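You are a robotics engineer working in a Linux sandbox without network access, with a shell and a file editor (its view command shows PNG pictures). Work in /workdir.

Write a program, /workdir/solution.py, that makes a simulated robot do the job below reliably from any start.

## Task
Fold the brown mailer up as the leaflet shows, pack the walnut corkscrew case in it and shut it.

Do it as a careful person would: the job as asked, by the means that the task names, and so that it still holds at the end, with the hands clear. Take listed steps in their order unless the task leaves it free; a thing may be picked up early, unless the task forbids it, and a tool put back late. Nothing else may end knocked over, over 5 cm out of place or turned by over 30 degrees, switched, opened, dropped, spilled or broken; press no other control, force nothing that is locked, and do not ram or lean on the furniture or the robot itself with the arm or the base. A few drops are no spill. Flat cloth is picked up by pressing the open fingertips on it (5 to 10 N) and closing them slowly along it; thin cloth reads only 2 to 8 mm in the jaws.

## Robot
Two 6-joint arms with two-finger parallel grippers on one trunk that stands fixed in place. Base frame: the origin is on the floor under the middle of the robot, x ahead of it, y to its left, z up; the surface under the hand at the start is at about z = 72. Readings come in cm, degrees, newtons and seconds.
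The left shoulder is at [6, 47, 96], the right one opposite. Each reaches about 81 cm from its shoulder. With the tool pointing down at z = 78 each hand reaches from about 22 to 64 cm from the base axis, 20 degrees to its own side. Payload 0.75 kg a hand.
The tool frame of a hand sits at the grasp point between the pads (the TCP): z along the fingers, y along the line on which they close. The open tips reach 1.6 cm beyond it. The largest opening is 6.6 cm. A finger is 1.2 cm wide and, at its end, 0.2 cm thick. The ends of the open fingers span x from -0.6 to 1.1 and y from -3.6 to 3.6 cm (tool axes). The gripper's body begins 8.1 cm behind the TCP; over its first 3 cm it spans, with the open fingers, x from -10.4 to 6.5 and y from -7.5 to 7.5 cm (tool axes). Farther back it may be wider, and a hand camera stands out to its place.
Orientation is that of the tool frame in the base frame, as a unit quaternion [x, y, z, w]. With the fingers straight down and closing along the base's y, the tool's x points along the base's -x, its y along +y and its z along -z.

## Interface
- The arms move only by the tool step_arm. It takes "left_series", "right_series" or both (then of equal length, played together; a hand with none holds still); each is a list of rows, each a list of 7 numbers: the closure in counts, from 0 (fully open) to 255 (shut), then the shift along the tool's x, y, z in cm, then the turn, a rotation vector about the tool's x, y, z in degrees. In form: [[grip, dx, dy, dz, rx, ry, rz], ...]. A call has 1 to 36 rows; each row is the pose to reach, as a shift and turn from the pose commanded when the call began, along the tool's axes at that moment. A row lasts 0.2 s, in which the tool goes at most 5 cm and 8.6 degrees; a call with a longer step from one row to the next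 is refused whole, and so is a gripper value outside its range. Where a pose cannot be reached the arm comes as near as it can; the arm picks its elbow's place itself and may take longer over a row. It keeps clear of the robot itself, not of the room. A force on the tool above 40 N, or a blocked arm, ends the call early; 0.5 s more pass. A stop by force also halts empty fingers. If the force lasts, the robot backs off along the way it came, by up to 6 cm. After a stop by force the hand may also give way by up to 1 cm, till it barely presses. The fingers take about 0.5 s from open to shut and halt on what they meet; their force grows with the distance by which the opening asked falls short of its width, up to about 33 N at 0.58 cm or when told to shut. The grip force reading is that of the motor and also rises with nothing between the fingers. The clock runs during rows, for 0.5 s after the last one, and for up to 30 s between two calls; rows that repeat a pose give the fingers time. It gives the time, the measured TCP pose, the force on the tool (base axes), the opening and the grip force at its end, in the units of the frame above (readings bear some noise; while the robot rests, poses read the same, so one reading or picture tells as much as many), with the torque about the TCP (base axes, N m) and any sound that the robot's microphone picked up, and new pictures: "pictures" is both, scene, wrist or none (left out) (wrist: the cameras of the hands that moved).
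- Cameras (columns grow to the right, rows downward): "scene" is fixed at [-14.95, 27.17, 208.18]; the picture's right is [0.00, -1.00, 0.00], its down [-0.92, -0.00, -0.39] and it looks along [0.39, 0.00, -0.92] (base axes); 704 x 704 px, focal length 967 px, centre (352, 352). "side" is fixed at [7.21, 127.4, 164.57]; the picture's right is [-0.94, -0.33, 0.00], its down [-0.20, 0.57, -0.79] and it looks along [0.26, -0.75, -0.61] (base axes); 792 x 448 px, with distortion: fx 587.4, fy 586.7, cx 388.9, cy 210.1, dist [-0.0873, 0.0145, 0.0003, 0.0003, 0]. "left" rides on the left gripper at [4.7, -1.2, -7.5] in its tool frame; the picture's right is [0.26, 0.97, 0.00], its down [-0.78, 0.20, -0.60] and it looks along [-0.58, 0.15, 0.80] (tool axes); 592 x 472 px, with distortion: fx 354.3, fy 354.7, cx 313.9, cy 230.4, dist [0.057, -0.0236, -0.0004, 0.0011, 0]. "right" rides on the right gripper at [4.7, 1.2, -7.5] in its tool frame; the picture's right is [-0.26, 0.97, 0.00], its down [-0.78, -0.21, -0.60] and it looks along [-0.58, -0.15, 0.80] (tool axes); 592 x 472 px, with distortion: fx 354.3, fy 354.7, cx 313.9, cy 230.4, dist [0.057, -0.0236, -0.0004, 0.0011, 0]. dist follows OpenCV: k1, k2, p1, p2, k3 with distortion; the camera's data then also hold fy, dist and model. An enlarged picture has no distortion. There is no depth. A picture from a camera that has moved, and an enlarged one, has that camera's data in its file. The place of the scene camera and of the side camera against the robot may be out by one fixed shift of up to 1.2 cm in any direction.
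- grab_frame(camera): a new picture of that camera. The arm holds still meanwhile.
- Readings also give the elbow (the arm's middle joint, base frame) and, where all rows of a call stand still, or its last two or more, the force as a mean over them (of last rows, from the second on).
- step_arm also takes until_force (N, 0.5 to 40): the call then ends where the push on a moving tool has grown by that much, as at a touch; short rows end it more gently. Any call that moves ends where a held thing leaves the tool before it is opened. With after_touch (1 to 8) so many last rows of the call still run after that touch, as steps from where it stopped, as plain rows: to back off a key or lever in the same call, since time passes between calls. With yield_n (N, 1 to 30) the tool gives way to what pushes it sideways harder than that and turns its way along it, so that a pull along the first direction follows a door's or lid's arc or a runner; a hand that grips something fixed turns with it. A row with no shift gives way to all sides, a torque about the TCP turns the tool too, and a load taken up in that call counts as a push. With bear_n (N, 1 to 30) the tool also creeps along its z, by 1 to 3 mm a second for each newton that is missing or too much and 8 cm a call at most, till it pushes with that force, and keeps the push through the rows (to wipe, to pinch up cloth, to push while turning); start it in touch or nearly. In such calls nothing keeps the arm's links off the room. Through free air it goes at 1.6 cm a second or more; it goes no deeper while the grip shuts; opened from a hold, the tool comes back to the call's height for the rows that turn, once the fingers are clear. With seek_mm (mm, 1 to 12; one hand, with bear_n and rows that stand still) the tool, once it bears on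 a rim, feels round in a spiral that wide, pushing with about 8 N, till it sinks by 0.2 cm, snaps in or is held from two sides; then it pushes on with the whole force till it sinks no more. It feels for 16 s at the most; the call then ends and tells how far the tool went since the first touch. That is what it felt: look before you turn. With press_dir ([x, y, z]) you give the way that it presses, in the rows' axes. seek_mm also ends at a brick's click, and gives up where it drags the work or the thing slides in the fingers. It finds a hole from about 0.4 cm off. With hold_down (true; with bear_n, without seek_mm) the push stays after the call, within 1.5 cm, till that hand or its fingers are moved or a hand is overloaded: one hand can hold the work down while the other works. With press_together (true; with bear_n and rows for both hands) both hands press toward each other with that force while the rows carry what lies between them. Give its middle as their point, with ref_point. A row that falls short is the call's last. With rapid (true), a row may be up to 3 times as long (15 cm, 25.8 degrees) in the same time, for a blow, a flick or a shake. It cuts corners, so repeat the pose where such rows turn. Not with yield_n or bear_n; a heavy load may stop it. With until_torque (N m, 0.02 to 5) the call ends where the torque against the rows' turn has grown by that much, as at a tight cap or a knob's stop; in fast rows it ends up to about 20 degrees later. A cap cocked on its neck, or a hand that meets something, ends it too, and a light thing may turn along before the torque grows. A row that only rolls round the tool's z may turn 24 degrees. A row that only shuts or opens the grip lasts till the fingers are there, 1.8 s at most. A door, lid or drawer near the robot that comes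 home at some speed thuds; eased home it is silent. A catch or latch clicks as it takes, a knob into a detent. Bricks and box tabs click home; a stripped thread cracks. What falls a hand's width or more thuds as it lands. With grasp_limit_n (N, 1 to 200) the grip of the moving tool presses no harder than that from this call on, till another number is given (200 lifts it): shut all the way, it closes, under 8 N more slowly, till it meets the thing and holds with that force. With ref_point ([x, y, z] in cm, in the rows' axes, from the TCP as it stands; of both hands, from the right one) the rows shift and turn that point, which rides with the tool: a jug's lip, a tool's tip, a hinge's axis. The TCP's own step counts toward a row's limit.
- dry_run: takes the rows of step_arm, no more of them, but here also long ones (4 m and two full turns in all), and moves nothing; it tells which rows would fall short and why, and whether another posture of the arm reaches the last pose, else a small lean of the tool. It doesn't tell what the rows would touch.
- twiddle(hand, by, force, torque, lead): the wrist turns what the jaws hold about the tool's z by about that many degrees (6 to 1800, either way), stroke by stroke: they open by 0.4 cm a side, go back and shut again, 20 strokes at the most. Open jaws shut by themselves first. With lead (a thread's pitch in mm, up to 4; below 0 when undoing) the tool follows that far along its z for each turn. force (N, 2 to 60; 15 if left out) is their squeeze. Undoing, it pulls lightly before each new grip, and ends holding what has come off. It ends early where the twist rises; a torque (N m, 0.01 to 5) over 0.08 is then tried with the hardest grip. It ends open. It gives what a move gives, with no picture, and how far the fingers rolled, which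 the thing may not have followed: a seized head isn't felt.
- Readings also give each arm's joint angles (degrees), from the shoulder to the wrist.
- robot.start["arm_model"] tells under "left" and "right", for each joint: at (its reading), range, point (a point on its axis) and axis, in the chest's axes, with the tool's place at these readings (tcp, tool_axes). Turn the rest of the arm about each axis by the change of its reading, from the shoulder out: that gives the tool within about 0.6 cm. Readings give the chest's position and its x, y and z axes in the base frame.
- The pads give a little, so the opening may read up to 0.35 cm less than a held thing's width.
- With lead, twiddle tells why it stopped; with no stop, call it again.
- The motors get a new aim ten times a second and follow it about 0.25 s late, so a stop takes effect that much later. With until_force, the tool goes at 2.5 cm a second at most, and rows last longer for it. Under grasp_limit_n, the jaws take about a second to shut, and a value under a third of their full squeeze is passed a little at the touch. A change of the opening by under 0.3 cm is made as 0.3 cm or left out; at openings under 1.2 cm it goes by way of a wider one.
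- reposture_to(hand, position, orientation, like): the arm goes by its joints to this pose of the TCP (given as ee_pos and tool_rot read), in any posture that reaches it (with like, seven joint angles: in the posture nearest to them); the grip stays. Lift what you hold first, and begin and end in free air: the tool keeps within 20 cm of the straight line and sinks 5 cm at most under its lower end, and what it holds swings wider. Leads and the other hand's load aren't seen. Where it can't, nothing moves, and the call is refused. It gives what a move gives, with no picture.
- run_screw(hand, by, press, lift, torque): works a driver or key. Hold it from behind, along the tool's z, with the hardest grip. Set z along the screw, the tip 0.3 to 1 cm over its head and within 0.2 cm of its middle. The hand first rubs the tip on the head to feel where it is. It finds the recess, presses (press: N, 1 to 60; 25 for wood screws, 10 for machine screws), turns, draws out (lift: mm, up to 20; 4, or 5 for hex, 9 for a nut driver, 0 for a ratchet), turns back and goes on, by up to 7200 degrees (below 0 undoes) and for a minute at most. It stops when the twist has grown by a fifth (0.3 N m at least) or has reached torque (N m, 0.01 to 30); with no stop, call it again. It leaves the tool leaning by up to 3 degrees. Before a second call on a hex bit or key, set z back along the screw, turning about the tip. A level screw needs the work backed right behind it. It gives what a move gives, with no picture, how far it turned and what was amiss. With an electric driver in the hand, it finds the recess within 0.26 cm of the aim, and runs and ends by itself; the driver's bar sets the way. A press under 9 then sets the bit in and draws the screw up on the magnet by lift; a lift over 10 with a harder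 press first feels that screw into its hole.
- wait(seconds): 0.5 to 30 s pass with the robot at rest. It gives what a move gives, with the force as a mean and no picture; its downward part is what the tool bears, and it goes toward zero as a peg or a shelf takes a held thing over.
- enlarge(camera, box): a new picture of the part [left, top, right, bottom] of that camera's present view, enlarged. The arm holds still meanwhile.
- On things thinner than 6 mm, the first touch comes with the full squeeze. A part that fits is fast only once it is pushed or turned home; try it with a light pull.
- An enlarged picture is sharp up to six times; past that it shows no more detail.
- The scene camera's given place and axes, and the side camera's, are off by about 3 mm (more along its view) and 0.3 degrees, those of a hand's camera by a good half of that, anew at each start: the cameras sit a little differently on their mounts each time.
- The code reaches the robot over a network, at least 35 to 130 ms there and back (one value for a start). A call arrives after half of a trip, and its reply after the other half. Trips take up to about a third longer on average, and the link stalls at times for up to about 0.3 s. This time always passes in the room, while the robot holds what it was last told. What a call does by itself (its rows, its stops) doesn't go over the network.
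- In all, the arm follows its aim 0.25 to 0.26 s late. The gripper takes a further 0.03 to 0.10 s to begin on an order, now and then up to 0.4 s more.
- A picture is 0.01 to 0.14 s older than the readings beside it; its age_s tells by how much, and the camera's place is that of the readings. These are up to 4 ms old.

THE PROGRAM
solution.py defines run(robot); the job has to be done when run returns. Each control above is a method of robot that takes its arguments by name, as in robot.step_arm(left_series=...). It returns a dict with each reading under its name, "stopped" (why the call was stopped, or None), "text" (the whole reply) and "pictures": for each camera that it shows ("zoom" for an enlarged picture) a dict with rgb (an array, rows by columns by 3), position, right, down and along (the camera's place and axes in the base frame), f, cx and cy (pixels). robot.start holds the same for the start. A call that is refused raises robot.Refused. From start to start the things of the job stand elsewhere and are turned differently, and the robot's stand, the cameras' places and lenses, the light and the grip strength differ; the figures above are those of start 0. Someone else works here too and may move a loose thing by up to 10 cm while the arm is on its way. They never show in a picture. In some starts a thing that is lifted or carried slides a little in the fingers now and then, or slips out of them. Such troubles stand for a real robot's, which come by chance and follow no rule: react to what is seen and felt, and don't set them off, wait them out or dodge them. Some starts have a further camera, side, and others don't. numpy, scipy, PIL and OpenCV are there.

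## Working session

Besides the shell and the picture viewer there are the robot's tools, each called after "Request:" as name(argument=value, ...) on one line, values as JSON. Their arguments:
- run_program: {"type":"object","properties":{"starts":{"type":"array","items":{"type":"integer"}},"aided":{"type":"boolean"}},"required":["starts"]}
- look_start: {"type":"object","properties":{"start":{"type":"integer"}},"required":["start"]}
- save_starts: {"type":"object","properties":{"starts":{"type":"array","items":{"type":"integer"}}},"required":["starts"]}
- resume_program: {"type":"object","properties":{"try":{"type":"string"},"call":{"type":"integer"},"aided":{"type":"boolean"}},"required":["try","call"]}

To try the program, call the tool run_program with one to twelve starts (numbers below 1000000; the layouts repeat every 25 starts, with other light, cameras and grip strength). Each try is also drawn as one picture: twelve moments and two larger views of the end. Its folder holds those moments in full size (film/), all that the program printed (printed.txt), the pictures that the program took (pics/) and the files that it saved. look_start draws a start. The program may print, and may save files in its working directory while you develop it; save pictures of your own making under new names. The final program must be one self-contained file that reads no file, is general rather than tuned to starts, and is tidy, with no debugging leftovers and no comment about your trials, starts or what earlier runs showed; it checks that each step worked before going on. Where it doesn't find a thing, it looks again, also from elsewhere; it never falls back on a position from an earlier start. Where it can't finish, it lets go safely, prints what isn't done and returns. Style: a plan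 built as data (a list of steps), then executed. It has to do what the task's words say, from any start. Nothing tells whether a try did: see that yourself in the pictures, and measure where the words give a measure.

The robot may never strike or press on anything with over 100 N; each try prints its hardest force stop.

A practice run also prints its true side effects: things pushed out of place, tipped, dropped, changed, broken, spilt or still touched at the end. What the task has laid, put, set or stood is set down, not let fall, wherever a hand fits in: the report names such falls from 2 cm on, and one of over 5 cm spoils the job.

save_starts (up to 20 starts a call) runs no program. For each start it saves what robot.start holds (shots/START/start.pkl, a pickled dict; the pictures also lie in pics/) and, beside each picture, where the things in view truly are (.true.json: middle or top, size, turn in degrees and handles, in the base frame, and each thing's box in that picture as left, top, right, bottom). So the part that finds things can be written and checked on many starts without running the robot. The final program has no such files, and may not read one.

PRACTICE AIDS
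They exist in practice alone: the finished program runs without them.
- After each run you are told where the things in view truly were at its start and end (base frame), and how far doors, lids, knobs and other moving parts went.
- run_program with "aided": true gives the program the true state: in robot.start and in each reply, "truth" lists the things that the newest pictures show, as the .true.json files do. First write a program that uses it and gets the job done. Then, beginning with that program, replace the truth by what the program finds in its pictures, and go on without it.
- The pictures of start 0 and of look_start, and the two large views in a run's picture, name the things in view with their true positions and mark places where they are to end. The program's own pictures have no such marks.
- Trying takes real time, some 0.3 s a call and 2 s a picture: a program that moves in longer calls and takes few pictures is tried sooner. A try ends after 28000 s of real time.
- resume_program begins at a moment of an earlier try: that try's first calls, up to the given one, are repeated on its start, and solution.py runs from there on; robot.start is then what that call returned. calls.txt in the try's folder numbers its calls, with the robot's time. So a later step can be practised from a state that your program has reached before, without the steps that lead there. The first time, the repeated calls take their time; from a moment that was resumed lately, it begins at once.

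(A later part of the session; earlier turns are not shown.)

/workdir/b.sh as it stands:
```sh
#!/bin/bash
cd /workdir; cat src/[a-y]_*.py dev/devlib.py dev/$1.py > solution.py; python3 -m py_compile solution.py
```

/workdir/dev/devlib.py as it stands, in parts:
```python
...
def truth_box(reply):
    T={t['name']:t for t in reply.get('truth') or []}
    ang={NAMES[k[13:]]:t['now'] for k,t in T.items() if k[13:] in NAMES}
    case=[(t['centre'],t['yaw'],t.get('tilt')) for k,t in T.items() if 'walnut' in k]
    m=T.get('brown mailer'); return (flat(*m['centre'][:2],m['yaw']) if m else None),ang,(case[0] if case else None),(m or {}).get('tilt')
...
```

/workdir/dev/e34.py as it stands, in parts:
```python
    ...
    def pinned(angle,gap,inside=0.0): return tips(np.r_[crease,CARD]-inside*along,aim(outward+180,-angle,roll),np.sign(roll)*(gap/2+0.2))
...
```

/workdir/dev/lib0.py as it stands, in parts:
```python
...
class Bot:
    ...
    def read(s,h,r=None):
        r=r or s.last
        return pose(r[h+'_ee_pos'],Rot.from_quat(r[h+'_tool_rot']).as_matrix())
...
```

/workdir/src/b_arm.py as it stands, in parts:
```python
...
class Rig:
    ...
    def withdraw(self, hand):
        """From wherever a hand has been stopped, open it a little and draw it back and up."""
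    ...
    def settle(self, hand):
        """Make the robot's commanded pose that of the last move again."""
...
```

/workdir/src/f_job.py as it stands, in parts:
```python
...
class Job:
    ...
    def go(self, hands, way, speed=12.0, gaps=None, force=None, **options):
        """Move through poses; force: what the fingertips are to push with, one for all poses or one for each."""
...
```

Request:
resume_program(try="061_start3", call=77, aided=true)

```text
start 3: the program crashed; ended at 117 s after 4 calls; force stops 1, the hardest at 40 N; side effects: none; picture: runs/064_start3/film.png
truly, at the start (base frame, cm): brown mailer middle [37.5, 12.0, 72.1], turned -67.0 degrees; walnut corkscrew case middle [50.6, -14.5, 73.4], turned -172.0 degrees; brown mailer inside top [37.9, 12.2, 72.3], turned -67.0 degrees; brown mailer left back ear middle [40.1, 24.8, 72.1], turned to 0.0 degrees (shut 90.0, open 0.0); brown mailer left lid wing middle [47.6, 26.6, 72.1], turned to 0.0 degrees (shut 90.0, open 0.0); brown mailer left outer wall middle [33.1, 22.3, 72.1], turned to -0.0 degrees (shut 90.0, open 0.0); brown mailer left wall top middle [32.0, 24.9, 72.1], turned to -0.0 degrees (shut 90.0, open 0.0); brown mailer back wall middle [44.5, 15.0, 72.1], turned to -0.0 degrees (shut 90.0, open 0.0); brown mailer left inner wall middle [31.0, 27.3, 72.1], turned to 0.0 degrees (shut 90.0, open 0.0); brown mailer lid middle [51.3, 17.9, 72.1], turned to -0.0 degrees (shut 90.0, open 0.0); brown mailer right front ear middle [34.9, -0.7, 72.1], turned to -0.0 degrees (shut 90.0, open 0.0); brown mailer tuck flap middle [57.7, 20.7, 72.1], turned to 0.0 degrees (shut 90.0, open 0.0); brown mailer left front ear middle [26.5, 18.9, 72.1], turned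 to -0.0 degrees (shut 90.0, open 0.0); brown mailer right inner wall middle [44.1, -3.3, 72.1], turned to 0.0 degrees (shut 90.0, open 0.0); brown mailer right wall top middle [43.1, -0.8, 72.1], turned to 0.0 degrees (shut 90.0, open 0.0); brown mailer right outer wall middle [42.0, 1.7, 72.1], turned to -0.0 degrees (shut 90.0, open 0.0)
truly, at the end (base frame, cm): brown mailer middle [35.6, 6.1, 72.2], turned -83.0 degrees; walnut corkscrew case middle [60.8, -19.1, 73.4], turned 180.0 degrees; brown mailer inside top [36.0, 6.2, 72.3], turned -83.0 degrees; brown mailer front wall middle [28.1, 5.2, 72.2], turned to -0.3 degrees (shut 90.0, open 0.0); brown mailer left front ear middle [26.9, 15.9, 72.2], turned to 0.4 degrees (shut 90.0, open 0.0); brown mailer left outer wall middle [34.2, 17.3, 72.2], turned to 0.0 degrees (shut 90.0, open 0.0); brown mailer left wall top middle [33.9, 20.0, 72.2], turned to 0.2 degrees (shut 90.0, open 0.0); brown mailer left inner wall middle [33.5, 22.6, 72.2], turned to 0.1 degrees (shut 90.0, open 0.0); brown mailer right front ear middle [29.5, -5.4, 72.2], turned to 0.0 degrees (shut 90.0, open 0.0); brown mailer back wall middle [43.1, 7.0, 72.2], turned to 0.0 degrees (shut 90.0, open 0.0); brown mailer left back ear middle [41.6, 17.7, 72.2], turned to 0.3 degrees (shut 90.0, open 0.0); brown mailer right outer wall middle [36.9, -5.0, 72.2], turned to -0.0 degrees (shut 90.0, open 0.0); brown mailer right wall top middle [37.3, -7.8, 72.2], turned to -0.2 degrees (shut 90.0, open 0.0); brown mailer right back ear middle [44.2, -3.6, 72.2], turned to 0.0 degrees (shut 90.0, open 0.0); brown mailer right inner wall middle [37.6, -10.4, 72.2], turned to 0.2 degrees (shut 90.0, open 0.0); brown mailer lid middle [50.4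, 7.9, 72.2], turned to 0.0 degrees (shut 90.0, open 0.0)
truly, parts that move: brown mailer left back ear turns from 90 (shut) to 0 (open) degrees: 0 at the start, 0 to 0.3 on the way, 0.3 at the end; brown mailer left lid wing turns from 90 (shut) to 0 (open) degrees: 0 at the start, 0 to 0 on the way, 0 at the end; brown mailer left outer wall turns from 90 (shut) to 0 (open) degrees: -0 at the start, -0 to 0.1 on the way, 0 at the end; brown mailer left wall top turns from 90 (shut) to 0 (open) degrees: -0 at the start, -0 to 0.2 on the way, 0.2 at the end; brown mailer back wall turns from 90 (shut) to 0 (open) degrees: -0 at the start, -0 to -0 on the way, 0 at the end; brown mailer left inner wall turns from 90 (shut) to 0 (open) degrees: 0 at the start, 0 to 0.1 on the way, 0.1 at the end; brown mailer lid turns from 90 (shut) to 0 (open) degrees: -0 at the start, -0 to -0 on the way, 0 at the end; brown mailer right front ear turns from 90 (shut) to 0 (open) degrees: -0 at the start, -0 to -0 on the way, 0 at the end
Traceback (most recent call last):
  File "solution.py", line 1636, in run
    j.go(hands,[pinned(-low,span-0.35)]*5,3,0,force=press,grasp_limit_n=20); g0=arm.gap
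    ~~~~^^^^^^^^^^^^^^^^^^^^^^^^^^^^^^^^^^^^^^^^^^^^^^^^^^^^^^^^^^^^^^^^^^^
  File "solution.py", line 829, in go
    return self.rig.move(ways, speed, gaps, **options)
           ~~~~~~~~~~~~~^^^^^^^^^^^^^^^^^^^^^^^^^^^^^^
  File "solution.py", line 312, in move
    return self.play({h: p[1:] for h, p in paths.items()}, {**gaps, **openings}, **options)
           ~~~~~~~~~^^^^^^^^^^^^^^^^^^^^^^^^^^^^^^^^^^^^^^^^^^^^^^^^^^^^^^^^^^^^^^^^^^^^^^^
  File "solution.py", line 291, in play
    raise Failed(why or "a pose was out of reach")
<run_path>.Failed: stopped in row 2 (left hand): the force on the tool passed its limit at 40 N (the readings are from after the stop); the commanded pose is now the measured one
```

Request:
resume_program(try="061_start22", call=109, aided=true)

```text
start 22: the program crashed; ended at 155 s after 11 calls; force stops 1, the hardest at 40 N; side effects: mailer is still touched; picture: runs/065_start22/film.png
truly, at the start (base frame, cm): brown mailer middle [30.2, 14.0, 72.1], turned -95.0 degrees; walnut corkscrew case middle [43.4, -14.2, 73.4], turned 23.0 degrees; brown mailer inside top [30.6, 13.9, 72.3], turned -95.0 degrees; brown mailer left back ear middle [38.6, 23.9, 72.1], turned to 0.0 degrees (shut 90.0, open 0.0); brown mailer left lid wing middle [46.1, 21.9, 72.1], turned to 0.0 degrees (shut 90.0, open 0.0); brown mailer left wall top middle [31.5, 27.9, 72.1], turned to -0.0 degrees (shut 90.0, open 0.0); brown mailer left outer wall middle [31.2, 25.2, 72.1], turned to -0.0 degrees (shut 90.0, open 0.0); brown mailer left inner wall middle [31.8, 30.5, 72.1], turned to 0.0 degrees (shut 90.0, open 0.0); brown mailer back wall middle [37.7, 13.3, 72.1], turned to -0.0 degrees (shut 90.0, open 0.0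); brown mailer lid middle [45.1, 12.6, 72.1], turned to -0.0 degrees (shut 90.0, open 0.0); brown mailer right inner wall middle [28.6, -2.6, 72.1], turned to 0.0 degrees (shut 90.0, open 0.0); mailer leaflet middle [60.6, 43.2, 85.3], turned -86.0 degrees; brown mailer right wall top middle [28.8, 0.1, 72.1], turned to 0.0 degrees (shut 90.0, open 0.0); brown mailer left front ear middle [23.8, 25.3, 72.1], turned to -0.0 degrees (shut 90.0, open 0.0); brown mailer tuck flap middle [52.0, 11.9, 72.1], turned to 0.0 degrees (shut 90.0, open 0.0); brown mailer right back ear middle [36.5, 2.6, 72.1], turned to 0.0 degrees (shut 90.0, open 0.0)
truly, at the end (base frame, cm): brown mailer middle [35.6, 5.6, 72.2], turned -88.0 degrees; walnut corkscrew case middle [61.2, -20.1, 73.4], turned -1.0 degrees; brown mailer inside top [36.0, 5.7, 72.3], turned -88.0 degrees; brown mailer front wall middle [28.1, 5.4, 72.2], turned to 0.9 degrees (shut 90.0, open 0.0); brown mailer left front ear middle [27.8, 16.1, 72.2], turned to 0.6 degrees (shut 90.0, open 0.0); brown mailer left outer wall middle [35.2, 16.9, 72.2], turned to 0.4 degrees (shut 90.0, open 0.0); brown mailer left wall top middle [35.1, 19.6, 72.2], turned to -0.1 degrees (shut 90.0, open 0.0); brown mailer left inner wall middle [35.0, 22.3, 72.2], turned to -0.0 degrees (shut 90.0, open 0.0); brown mailer right front ear middle [28.6, -5.3, 72.2], turned to 0.4 degrees (shut 90.0, open 0.0); brown mailer back wall middle [43.1, 5.9, 72.2], turned to 0.0 degrees (shut 90.0, open 0.0); brown mailer left back ear middle [42.6, 16.6, 72.2], turned to 0.1 degrees (shut 90.0, open 0.0); brown mailer right outer wall middle [36.0, -5.6, 72.2], turned to 0.3 degrees (shut 90.0, open 0.0); brown mailer right wall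 top middle [36.1, -8.3, 72.2], turned to -0.1 degrees (shut 90.0, open 0.0); brown mailer right back ear middle [43.4, -4.8, 72.2], turned to 0.5 degrees (shut 90.0, open 0.0); brown mailer right inner wall middle [36.2, -11.0, 72.2], turned to 0.1 degrees (shut 90.0, open 0.0); brown mailer lid middle [50.5, 6.2, 72.2], turned to -0.0 degrees (shut 90.0, open 0.0)
truly, parts that move: brown mailer left back ear turns from 90 (shut) to 0 (open) degrees: 0 at the start, 0 to 0.1 on the way, 0.1 at the end; brown mailer left lid wing turns from 90 (shut) to 0 (open) degrees: 0 at the start, 0 to 0 on the way, 0 at the end; brown mailer left wall top turns from 90 (shut) to 0 (open) degrees: -0 at the start, -0.1 to -0 on the way, -0.1 at the end; brown mailer left outer wall turns from 90 (shut) to 0 (open) degrees: -0 at the start, -0 to 0.4 on the way, 0.4 at the end; brown mailer left inner wall turns from 90 (shut) to 0 (open) degrees: 0 at the start, 0 to 0 on the way, -0 at the end; brown mailer back wall turns from 90 (shut) to 0 (open) degrees: -0 at the start, -0.1 to -0 on the way, 0 at the end; brown mailer lid turns from 90 (shut) to 0 (open) degrees: -0 at the start, -0 to -0 on the way, -0 at the end; brown mailer right inner wall turns from 90 (shut) to 0 (open) degrees: 0 at the start, 0 to 0.1 on the way, 0.1 at the end
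Traceback (most recent call last):
  File "solution.py", line 1636, in run
    j.go(hands,[pinned(-low,span-0.35)]*5,3,0,force=press,grasp_limit_n=20); g0=arm.gap
    ~~~~^^^^^^^^^^^^^^^^^^^^^^^^^^^^^^^^^^^^^^^^^^^^^^^^^^^^^^^^^^^^^^^^^^^
  File "solution.py", line 829, in go
    return self.rig.move(ways, speed, gaps, **options)
           ~~~~~~~~~~~~~^^^^^^^^^^^^^^^^^^^^^^^^^^^^^^
  File "solution.py", line 312, in move
    return self.play({h: p[1:] for h, p in paths.items()}, {**gaps, **openings}, **options)
           ~~~~~~~~~^^^^^^^^^^^^^^^^^^^^^^^^^^^^^^^^^^^^^^^^^^^^^^^^^^^^^^^^^^^^^^^^^^^^^^^
  File "solution.py", line 291, in play
    raise Failed(why or "a pose was out of reach")
<run_path>.Failed: stopped in row 4 (left hand): the force on the tool passed its limit at 40 N (the readings are from after the stop); the commanded pose is now the measured one
```

```bash
cd /workdir && cat runs/064*/log.txt runs/065*/log.txt | cut -c1-220
```

```text
      TXT stopped in row 2 (left hand): the force on the tool passed its limit at 40 N (the readings are from after the stop); the commanded pose is now the measured one
      TXT stopped in row 4 (left hand): the force on the tool passed its limit at 40 N (the readings are from after the stop); the commanded pose is now the measured one
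```

```bash
cd /workdir && python3 - <<'EOF'
t=open('dev/e34.py').read()
t=t.replace('''        j.go(hands,[pinned(-low,span-0.35)]*5,3,0,force=press,grasp_limit_n=20); g0=arm.gap
''','''        try: j.go(hands,[pinned(-low,span-0.35)]*5,3,0,force=press,grasp_limit_n=20); g0=arm.gap
        except Failed:
            out.append(f'{low}: stop {arm.gap:.1f} {arm.force.round()}'); j.rig.withdraw(hand); j.rig.settle(hand); j.box=j.D@truth_box(j.rig.reply)[0]; first=True; continue
''').replace("(10,16)","(10,6)")
open('dev/e34.py','w').write(t)
EOF
./b.sh e34
```

```text
(no output)
```

Request:
resume_program(try="061_start3", call=77, aided=true)

```text
start 3: the program crashed; ended at 161 s after 39 calls; force stops 2, the hardest at 40 N; side effects: mailer front is still touched; picture: runs/066_start3/film.png
truly, at the start (base frame, cm): brown mailer middle [37.5, 12.0, 72.1], turned -67.0 degrees; walnut corkscrew case middle [50.6, -14.5, 73.4], turned -172.0 degrees; brown mailer inside top [37.9, 12.2, 72.3], turned -67.0 degrees; brown mailer left back ear middle [40.1, 24.8, 72.1], turned to 0.0 degrees (shut 90.0, open 0.0); brown mailer left lid wing middle [47.6, 26.6, 72.1], turned to 0.0 degrees (shut 90.0, open 0.0); brown mailer left outer wall middle [33.1, 22.3, 72.1], turned to -0.0 degrees (shut 90.0, open 0.0); brown mailer left wall top middle [32.0, 24.9, 72.1], turned to -0.0 degrees (shut 90.0, open 0.0); brown mailer back wall middle [44.5, 15.0, 72.1], turned to -0.0 degrees (shut 90.0, open 0.0); brown mailer left inner wall middle [31.0, 27.3, 72.1], turned to 0.0 degrees (shut 90.0, open 0.0); brown mailer lid middle [51.3, 17.9, 72.1], turned to -0.0 degrees (shut 90.0, open 0.0); brown mailer right front ear middle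 [34.9, -0.7, 72.1], turned to -0.0 degrees (shut 90.0, open 0.0); brown mailer tuck flap middle [57.7, 20.7, 72.1], turned to 0.0 degrees (shut 90.0, open 0.0); brown mailer left front ear middle [26.5, 18.9, 72.1], turned to -0.0 degrees (shut 90.0, open 0.0); brown mailer right inner wall middle [44.1, -3.3, 72.1], turned to 0.0 degrees (shut 90.0, open 0.0); brown mailer right wall top middle [43.1, -0.8, 72.1], turned to 0.0 degrees (shut 90.0, open 0.0); brown mailer right outer wall middle [42.0, 1.7, 72.1], turned to -0.0 degrees (shut 90.0, open 0.0)
truly, at the end (base frame, cm): brown mailer middle [35.9, 5.7, 72.2], turned -82.0 degrees; walnut corkscrew case middle [60.8, -19.1, 73.4], turned 180.0 degrees; brown mailer inside top [36.2, 5.7, 72.3], turned -82.0 degrees; brown mailer front wall middle [28.4, 4.6, 72.1], turned to 0.0 degrees (shut 90.0, open 0.0); brown mailer left front ear middle [27.0, 15.2, 72.2], turned to 0.6 degrees (shut 90.0, open 0.0); brown mailer left outer wall middle [34.3, 16.8, 72.2], turned to 0.4 degrees (shut 90.0, open 0.0); brown mailer left wall top middle [33.9, 19.5, 72.2], turned to -0.1 degrees (shut 90.0, open 0.0); brown mailer left inner wall middle [33.5, 22.2, 72.2], turned to -0.1 degrees (shut 90.0, open 0.0); brown mailer right front ear middle [30.0, -6.0, 72.2], turned to 1.1 degrees (shut 90.0, open 0.0); brown mailer back wall middle [43.3, 6.7, 72.2], turned to -0.0 degrees (shut 90.0, open 0.0); brown mailer left back ear middle [41.7, 17.3, 72.2], turned to 0.7 degrees (shut 90.0, open 0.0); brown mailer right outer wall middle [37.4, -5.5, 72.2], turned to 0.4 degrees (shut 90.0, open 0.0); brown mailer right wall top middle [37.8, -8.2, 72.2], turned to -0.1 degrees (shut 90.0, open 0.0); brown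 mailer right back ear middle [44.7, -3.9, 72.2], turned to 0.2 degrees (shut 90.0, open 0.0); brown mailer right inner wall middle [38.2, -10.8, 72.2], turned to 0.1 degrees (shut 90.0, open 0.0); brown mailer lid middle [50.7, 7.8, 72.2], turned to 0.0 degrees (shut 90.0, open 0.0)
truly, parts that move: brown mailer left back ear turns from 90 (shut) to 0 (open) degrees: 0 at the start, 0 to 0.7 on the way, 0.7 at the end; brown mailer left lid wing turns from 90 (shut) to 0 (open) degrees: 0 at the start, 0 to 0.3 on the way, 0.3 at the end; brown mailer left outer wall turns from 90 (shut) to 0 (open) degrees: -0 at the start, -0 to 1.2 on the way, 0.4 at the end; brown mailer left wall top turns from 90 (shut) to 0 (open) degrees: -0 at the start, -0.1 to -0 on the way, -0.1 at the end; brown mailer back wall turns from 90 (shut) to 0 (open) degrees: -0 at the start, -0.1 to 0.1 on the way, -0 at the end; brown mailer left inner wall turns from 90 (shut) to 0 (open) degrees: 0 at the start, -0.2 to 0 on the way, -0.1 at the end; brown mailer lid turns from 90 (shut) to 0 (open) degrees: -0 at the start, -0.1 to 0.1 on the way, 0 at the end; brown mailer right front ear turns from 90 (shut) to 0 (open) degrees: -0 at the start, -0 to 1.1 on the way, 1.1 at the end
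Traceback (most recent call last):
  File "solution.py", line 1640, in run
    j.go(hands,[pinned(a,4.45) for a in (0,3,6)],6,force=press); j.dwell(1); g1=arm.gap
    ~~~~^^^^^^^^^^^^^^^^^^^^^^^^^^^^^^^^^^^^^^^^^^^^^^^^^^^^^^^
  File "solution.py", line 829, in go
    return self.rig.move(ways, speed, gaps, **options)
           ~~~~~~~~~~~~~^^^^^^^^^^^^^^^^^^^^^^^^^^^^^^
  File "solution.py", line 312, in move
    return self.play({h: p[1:] for h, p in paths.items()}, {**gaps, **openings}, **options)
           ~~~~~~~~~^^^^^^^^^^^^^^^^^^^^^^^^^^^^^^^^^^^^^^^^^^^^^^^^^^^^^^^^^^^^^^^^^^^^^^^
  File "solution.py", line 291, in play
    raise Failed(why or "a pose was out of reach")
<run_path>.Failed: stopped in row 3 (left hand): the force on the tool passed its limit at 40 N (the readings are from after the stop); the commanded pose is now the measured one
```

Request:
resume_program(try="061_start22", call=109, aided=true)

```text
start 22: the program ran to its end; ended at 247 s after 85 calls; force stops 0; side effects: none; picture: runs/067_start22/film.png
truly, at the start (base frame, cm): brown mailer middle [30.2, 14.0, 72.1], turned -95.0 degrees; walnut corkscrew case middle [43.4, -14.2, 73.4], turned 23.0 degrees; brown mailer inside top [30.6, 13.9, 72.3], turned -95.0 degrees; brown mailer left back ear middle [38.6, 23.9, 72.1], turned to 0.0 degrees (shut 90.0, open 0.0); brown mailer left lid wing middle [46.1, 21.9, 72.1], turned to 0.0 degrees (shut 90.0, open 0.0); brown mailer left wall top middle [31.5, 27.9, 72.1], turned to -0.0 degrees (shut 90.0, open 0.0); brown mailer left outer wall middle [31.2, 25.2, 72.1], turned to -0.0 degrees (shut 90.0, open 0.0); brown mailer left inner wall middle [31.8, 30.5, 72.1], turned to 0.0 degrees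 (shut 90.0, open 0.0); brown mailer back wall middle [37.7, 13.3, 72.1], turned to -0.0 degrees (shut 90.0, open 0.0); brown mailer lid middle [45.1, 12.6, 72.1], turned to -0.0 degrees (shut 90.0, open 0.0); brown mailer right inner wall middle [28.6, -2.6, 72.1], turned to 0.0 degrees (shut 90.0, open 0.0); mailer leaflet middle [60.6, 43.2, 85.3], turned -86.0 degrees; brown mailer right wall top middle [28.8, 0.1, 72.1], turned to 0.0 degrees (shut 90.0, open 0.0); brown mailer left front ear middle [23.8, 25.3, 72.1], turned to -0.0 degrees (shut 90.0, open 0.0); brown mailer tuck flap middle [52.0, 11.9, 72.1], turned to 0.0 degrees (shut 90.0, open 0.0); brown mailer right back ear middle [36.5, 2.6, 72.1], turned to 0.0 degrees (shut 90.0, open 0.0)
truly, at the end (base frame, cm): brown mailer middle [36.9, 5.5, 72.2], turned -90.0 degrees; walnut corkscrew case middle [61.2, -20.1, 73.4], turned -1.0 degrees; brown mailer inside top [37.3, 5.5, 72.3], turned -90.0 degrees; brown mailer front wall middle [29.4, 5.5, 72.2], turned to 0.0 degrees (shut 90.0, open 0.0); brown mailer left front ear middle [29.5, 16.3, 72.2], turned to 1.3 degrees (shut 90.0, open 0.0); brown mailer left outer wall middle [36.9, 16.8, 72.2], turned to 0.1 degrees (shut 90.0, open 0.0); brown mailer left wall top middle [36.9, 19.5, 72.2], turned to -0.1 degrees (shut 90.0, open 0.0); brown mailer left inner wall middle [36.9, 22.2, 72.2], turned to -0.1 degrees (shut 90.0, open 0.0); brown mailer right front ear middle [29.4, -5.2, 72.2], turned to 1.1 degrees (shut 90.0, open 0.0); brown mailer back wall middle [44.5, 5.5, 72.2], turned to -0.0 degrees (shut 90.0, open 0.0); brown mailer left back ear middle [44.3, 16.2, 72.2], turned to 0.4 degrees (shut 90.0, open 0.0); brown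 mailer right outer wall middle [36.8, -5.7, 72.2], turned to 0.0 degrees (shut 90.0, open 0.0); brown mailer right wall top middle [36.8, -8.5, 72.2], turned to -0.0 degrees (shut 90.0, open 0.0); brown mailer right back ear middle [44.3, -5.2, 72.2], turned to 0.5 degrees (shut 90.0, open 0.0); brown mailer right inner wall middle [36.8, -11.1, 72.2], turned to 0.1 degrees (shut 90.0, open 0.0); brown mailer lid middle [51.8, 5.5, 72.2], turned to 0.0 degrees (shut 90.0, open 0.0)
truly, parts that move: brown mailer left back ear turns from 90 (shut) to 0 (open) degrees: 0 at the start, 0 to 0.4 on the way, 0.4 at the end; brown mailer left lid wing turns from 90 (shut) to 0 (open) degrees: 0 at the start, 0 to 0.4 on the way, 0.4 at the end; brown mailer left wall top turns from 90 (shut) to 0 (open) degrees: -0 at the start, -0.1 to -0 on the way, -0.1 at the end; brown mailer left outer wall turns from 90 (shut) to 0 (open) degrees: -0 at the start, -0 to 0.7 on the way, 0.1 at the end; brown mailer left inner wall turns from 90 (shut) to 0 (open) degrees: 0 at the start, -0.1 to 0 on the way, -0.1 at the end; brown mailer back wall turns from 90 (shut) to 0 (open) degrees: -0 at the start, -0.1 to -0 on the way, -0 at the end; brown mailer lid turns from 90 (shut) to 0 (open) degrees: -0 at the start, -0 to 0.1 on the way, 0 at the end; brown mailer right inner wall turns from 90 (shut) to 0 (open) degrees: 0 at the start, 0 to 0.1 on the way, 0.1 at the end
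```

```bash
cd /workdir && cat runs/066*/log.txt runs/067*/log.txt | grep -v TXT | cut -c1-220
```

```text
10 0.5: 2.5>0.0 F0 r-0.5 | 1.5: 4.5>4.5 F8 r0.4 | 2.5: 4.5>4.5 F9 r0.3 | 3.5: 4.4>4.2 F10 r-0.5 | 4.5: 3.4>0.0 F0 r-0.6 | 5.5: 2.7>0.0 F0 r-1.0
6 0.5: 1.4>0.0 F0 r-0.9 | 1.5: 4.5>0.0 F0 r0.2 | 2.5: 4.0>0.0 F0 r-0.7 | 3.5: 3.9>0.0 F0 r-1.0 | 4.5: 3.1>0.0 F0 r-0.6 | 5.5: 2.4>0.0 F-0 r-0.5
```

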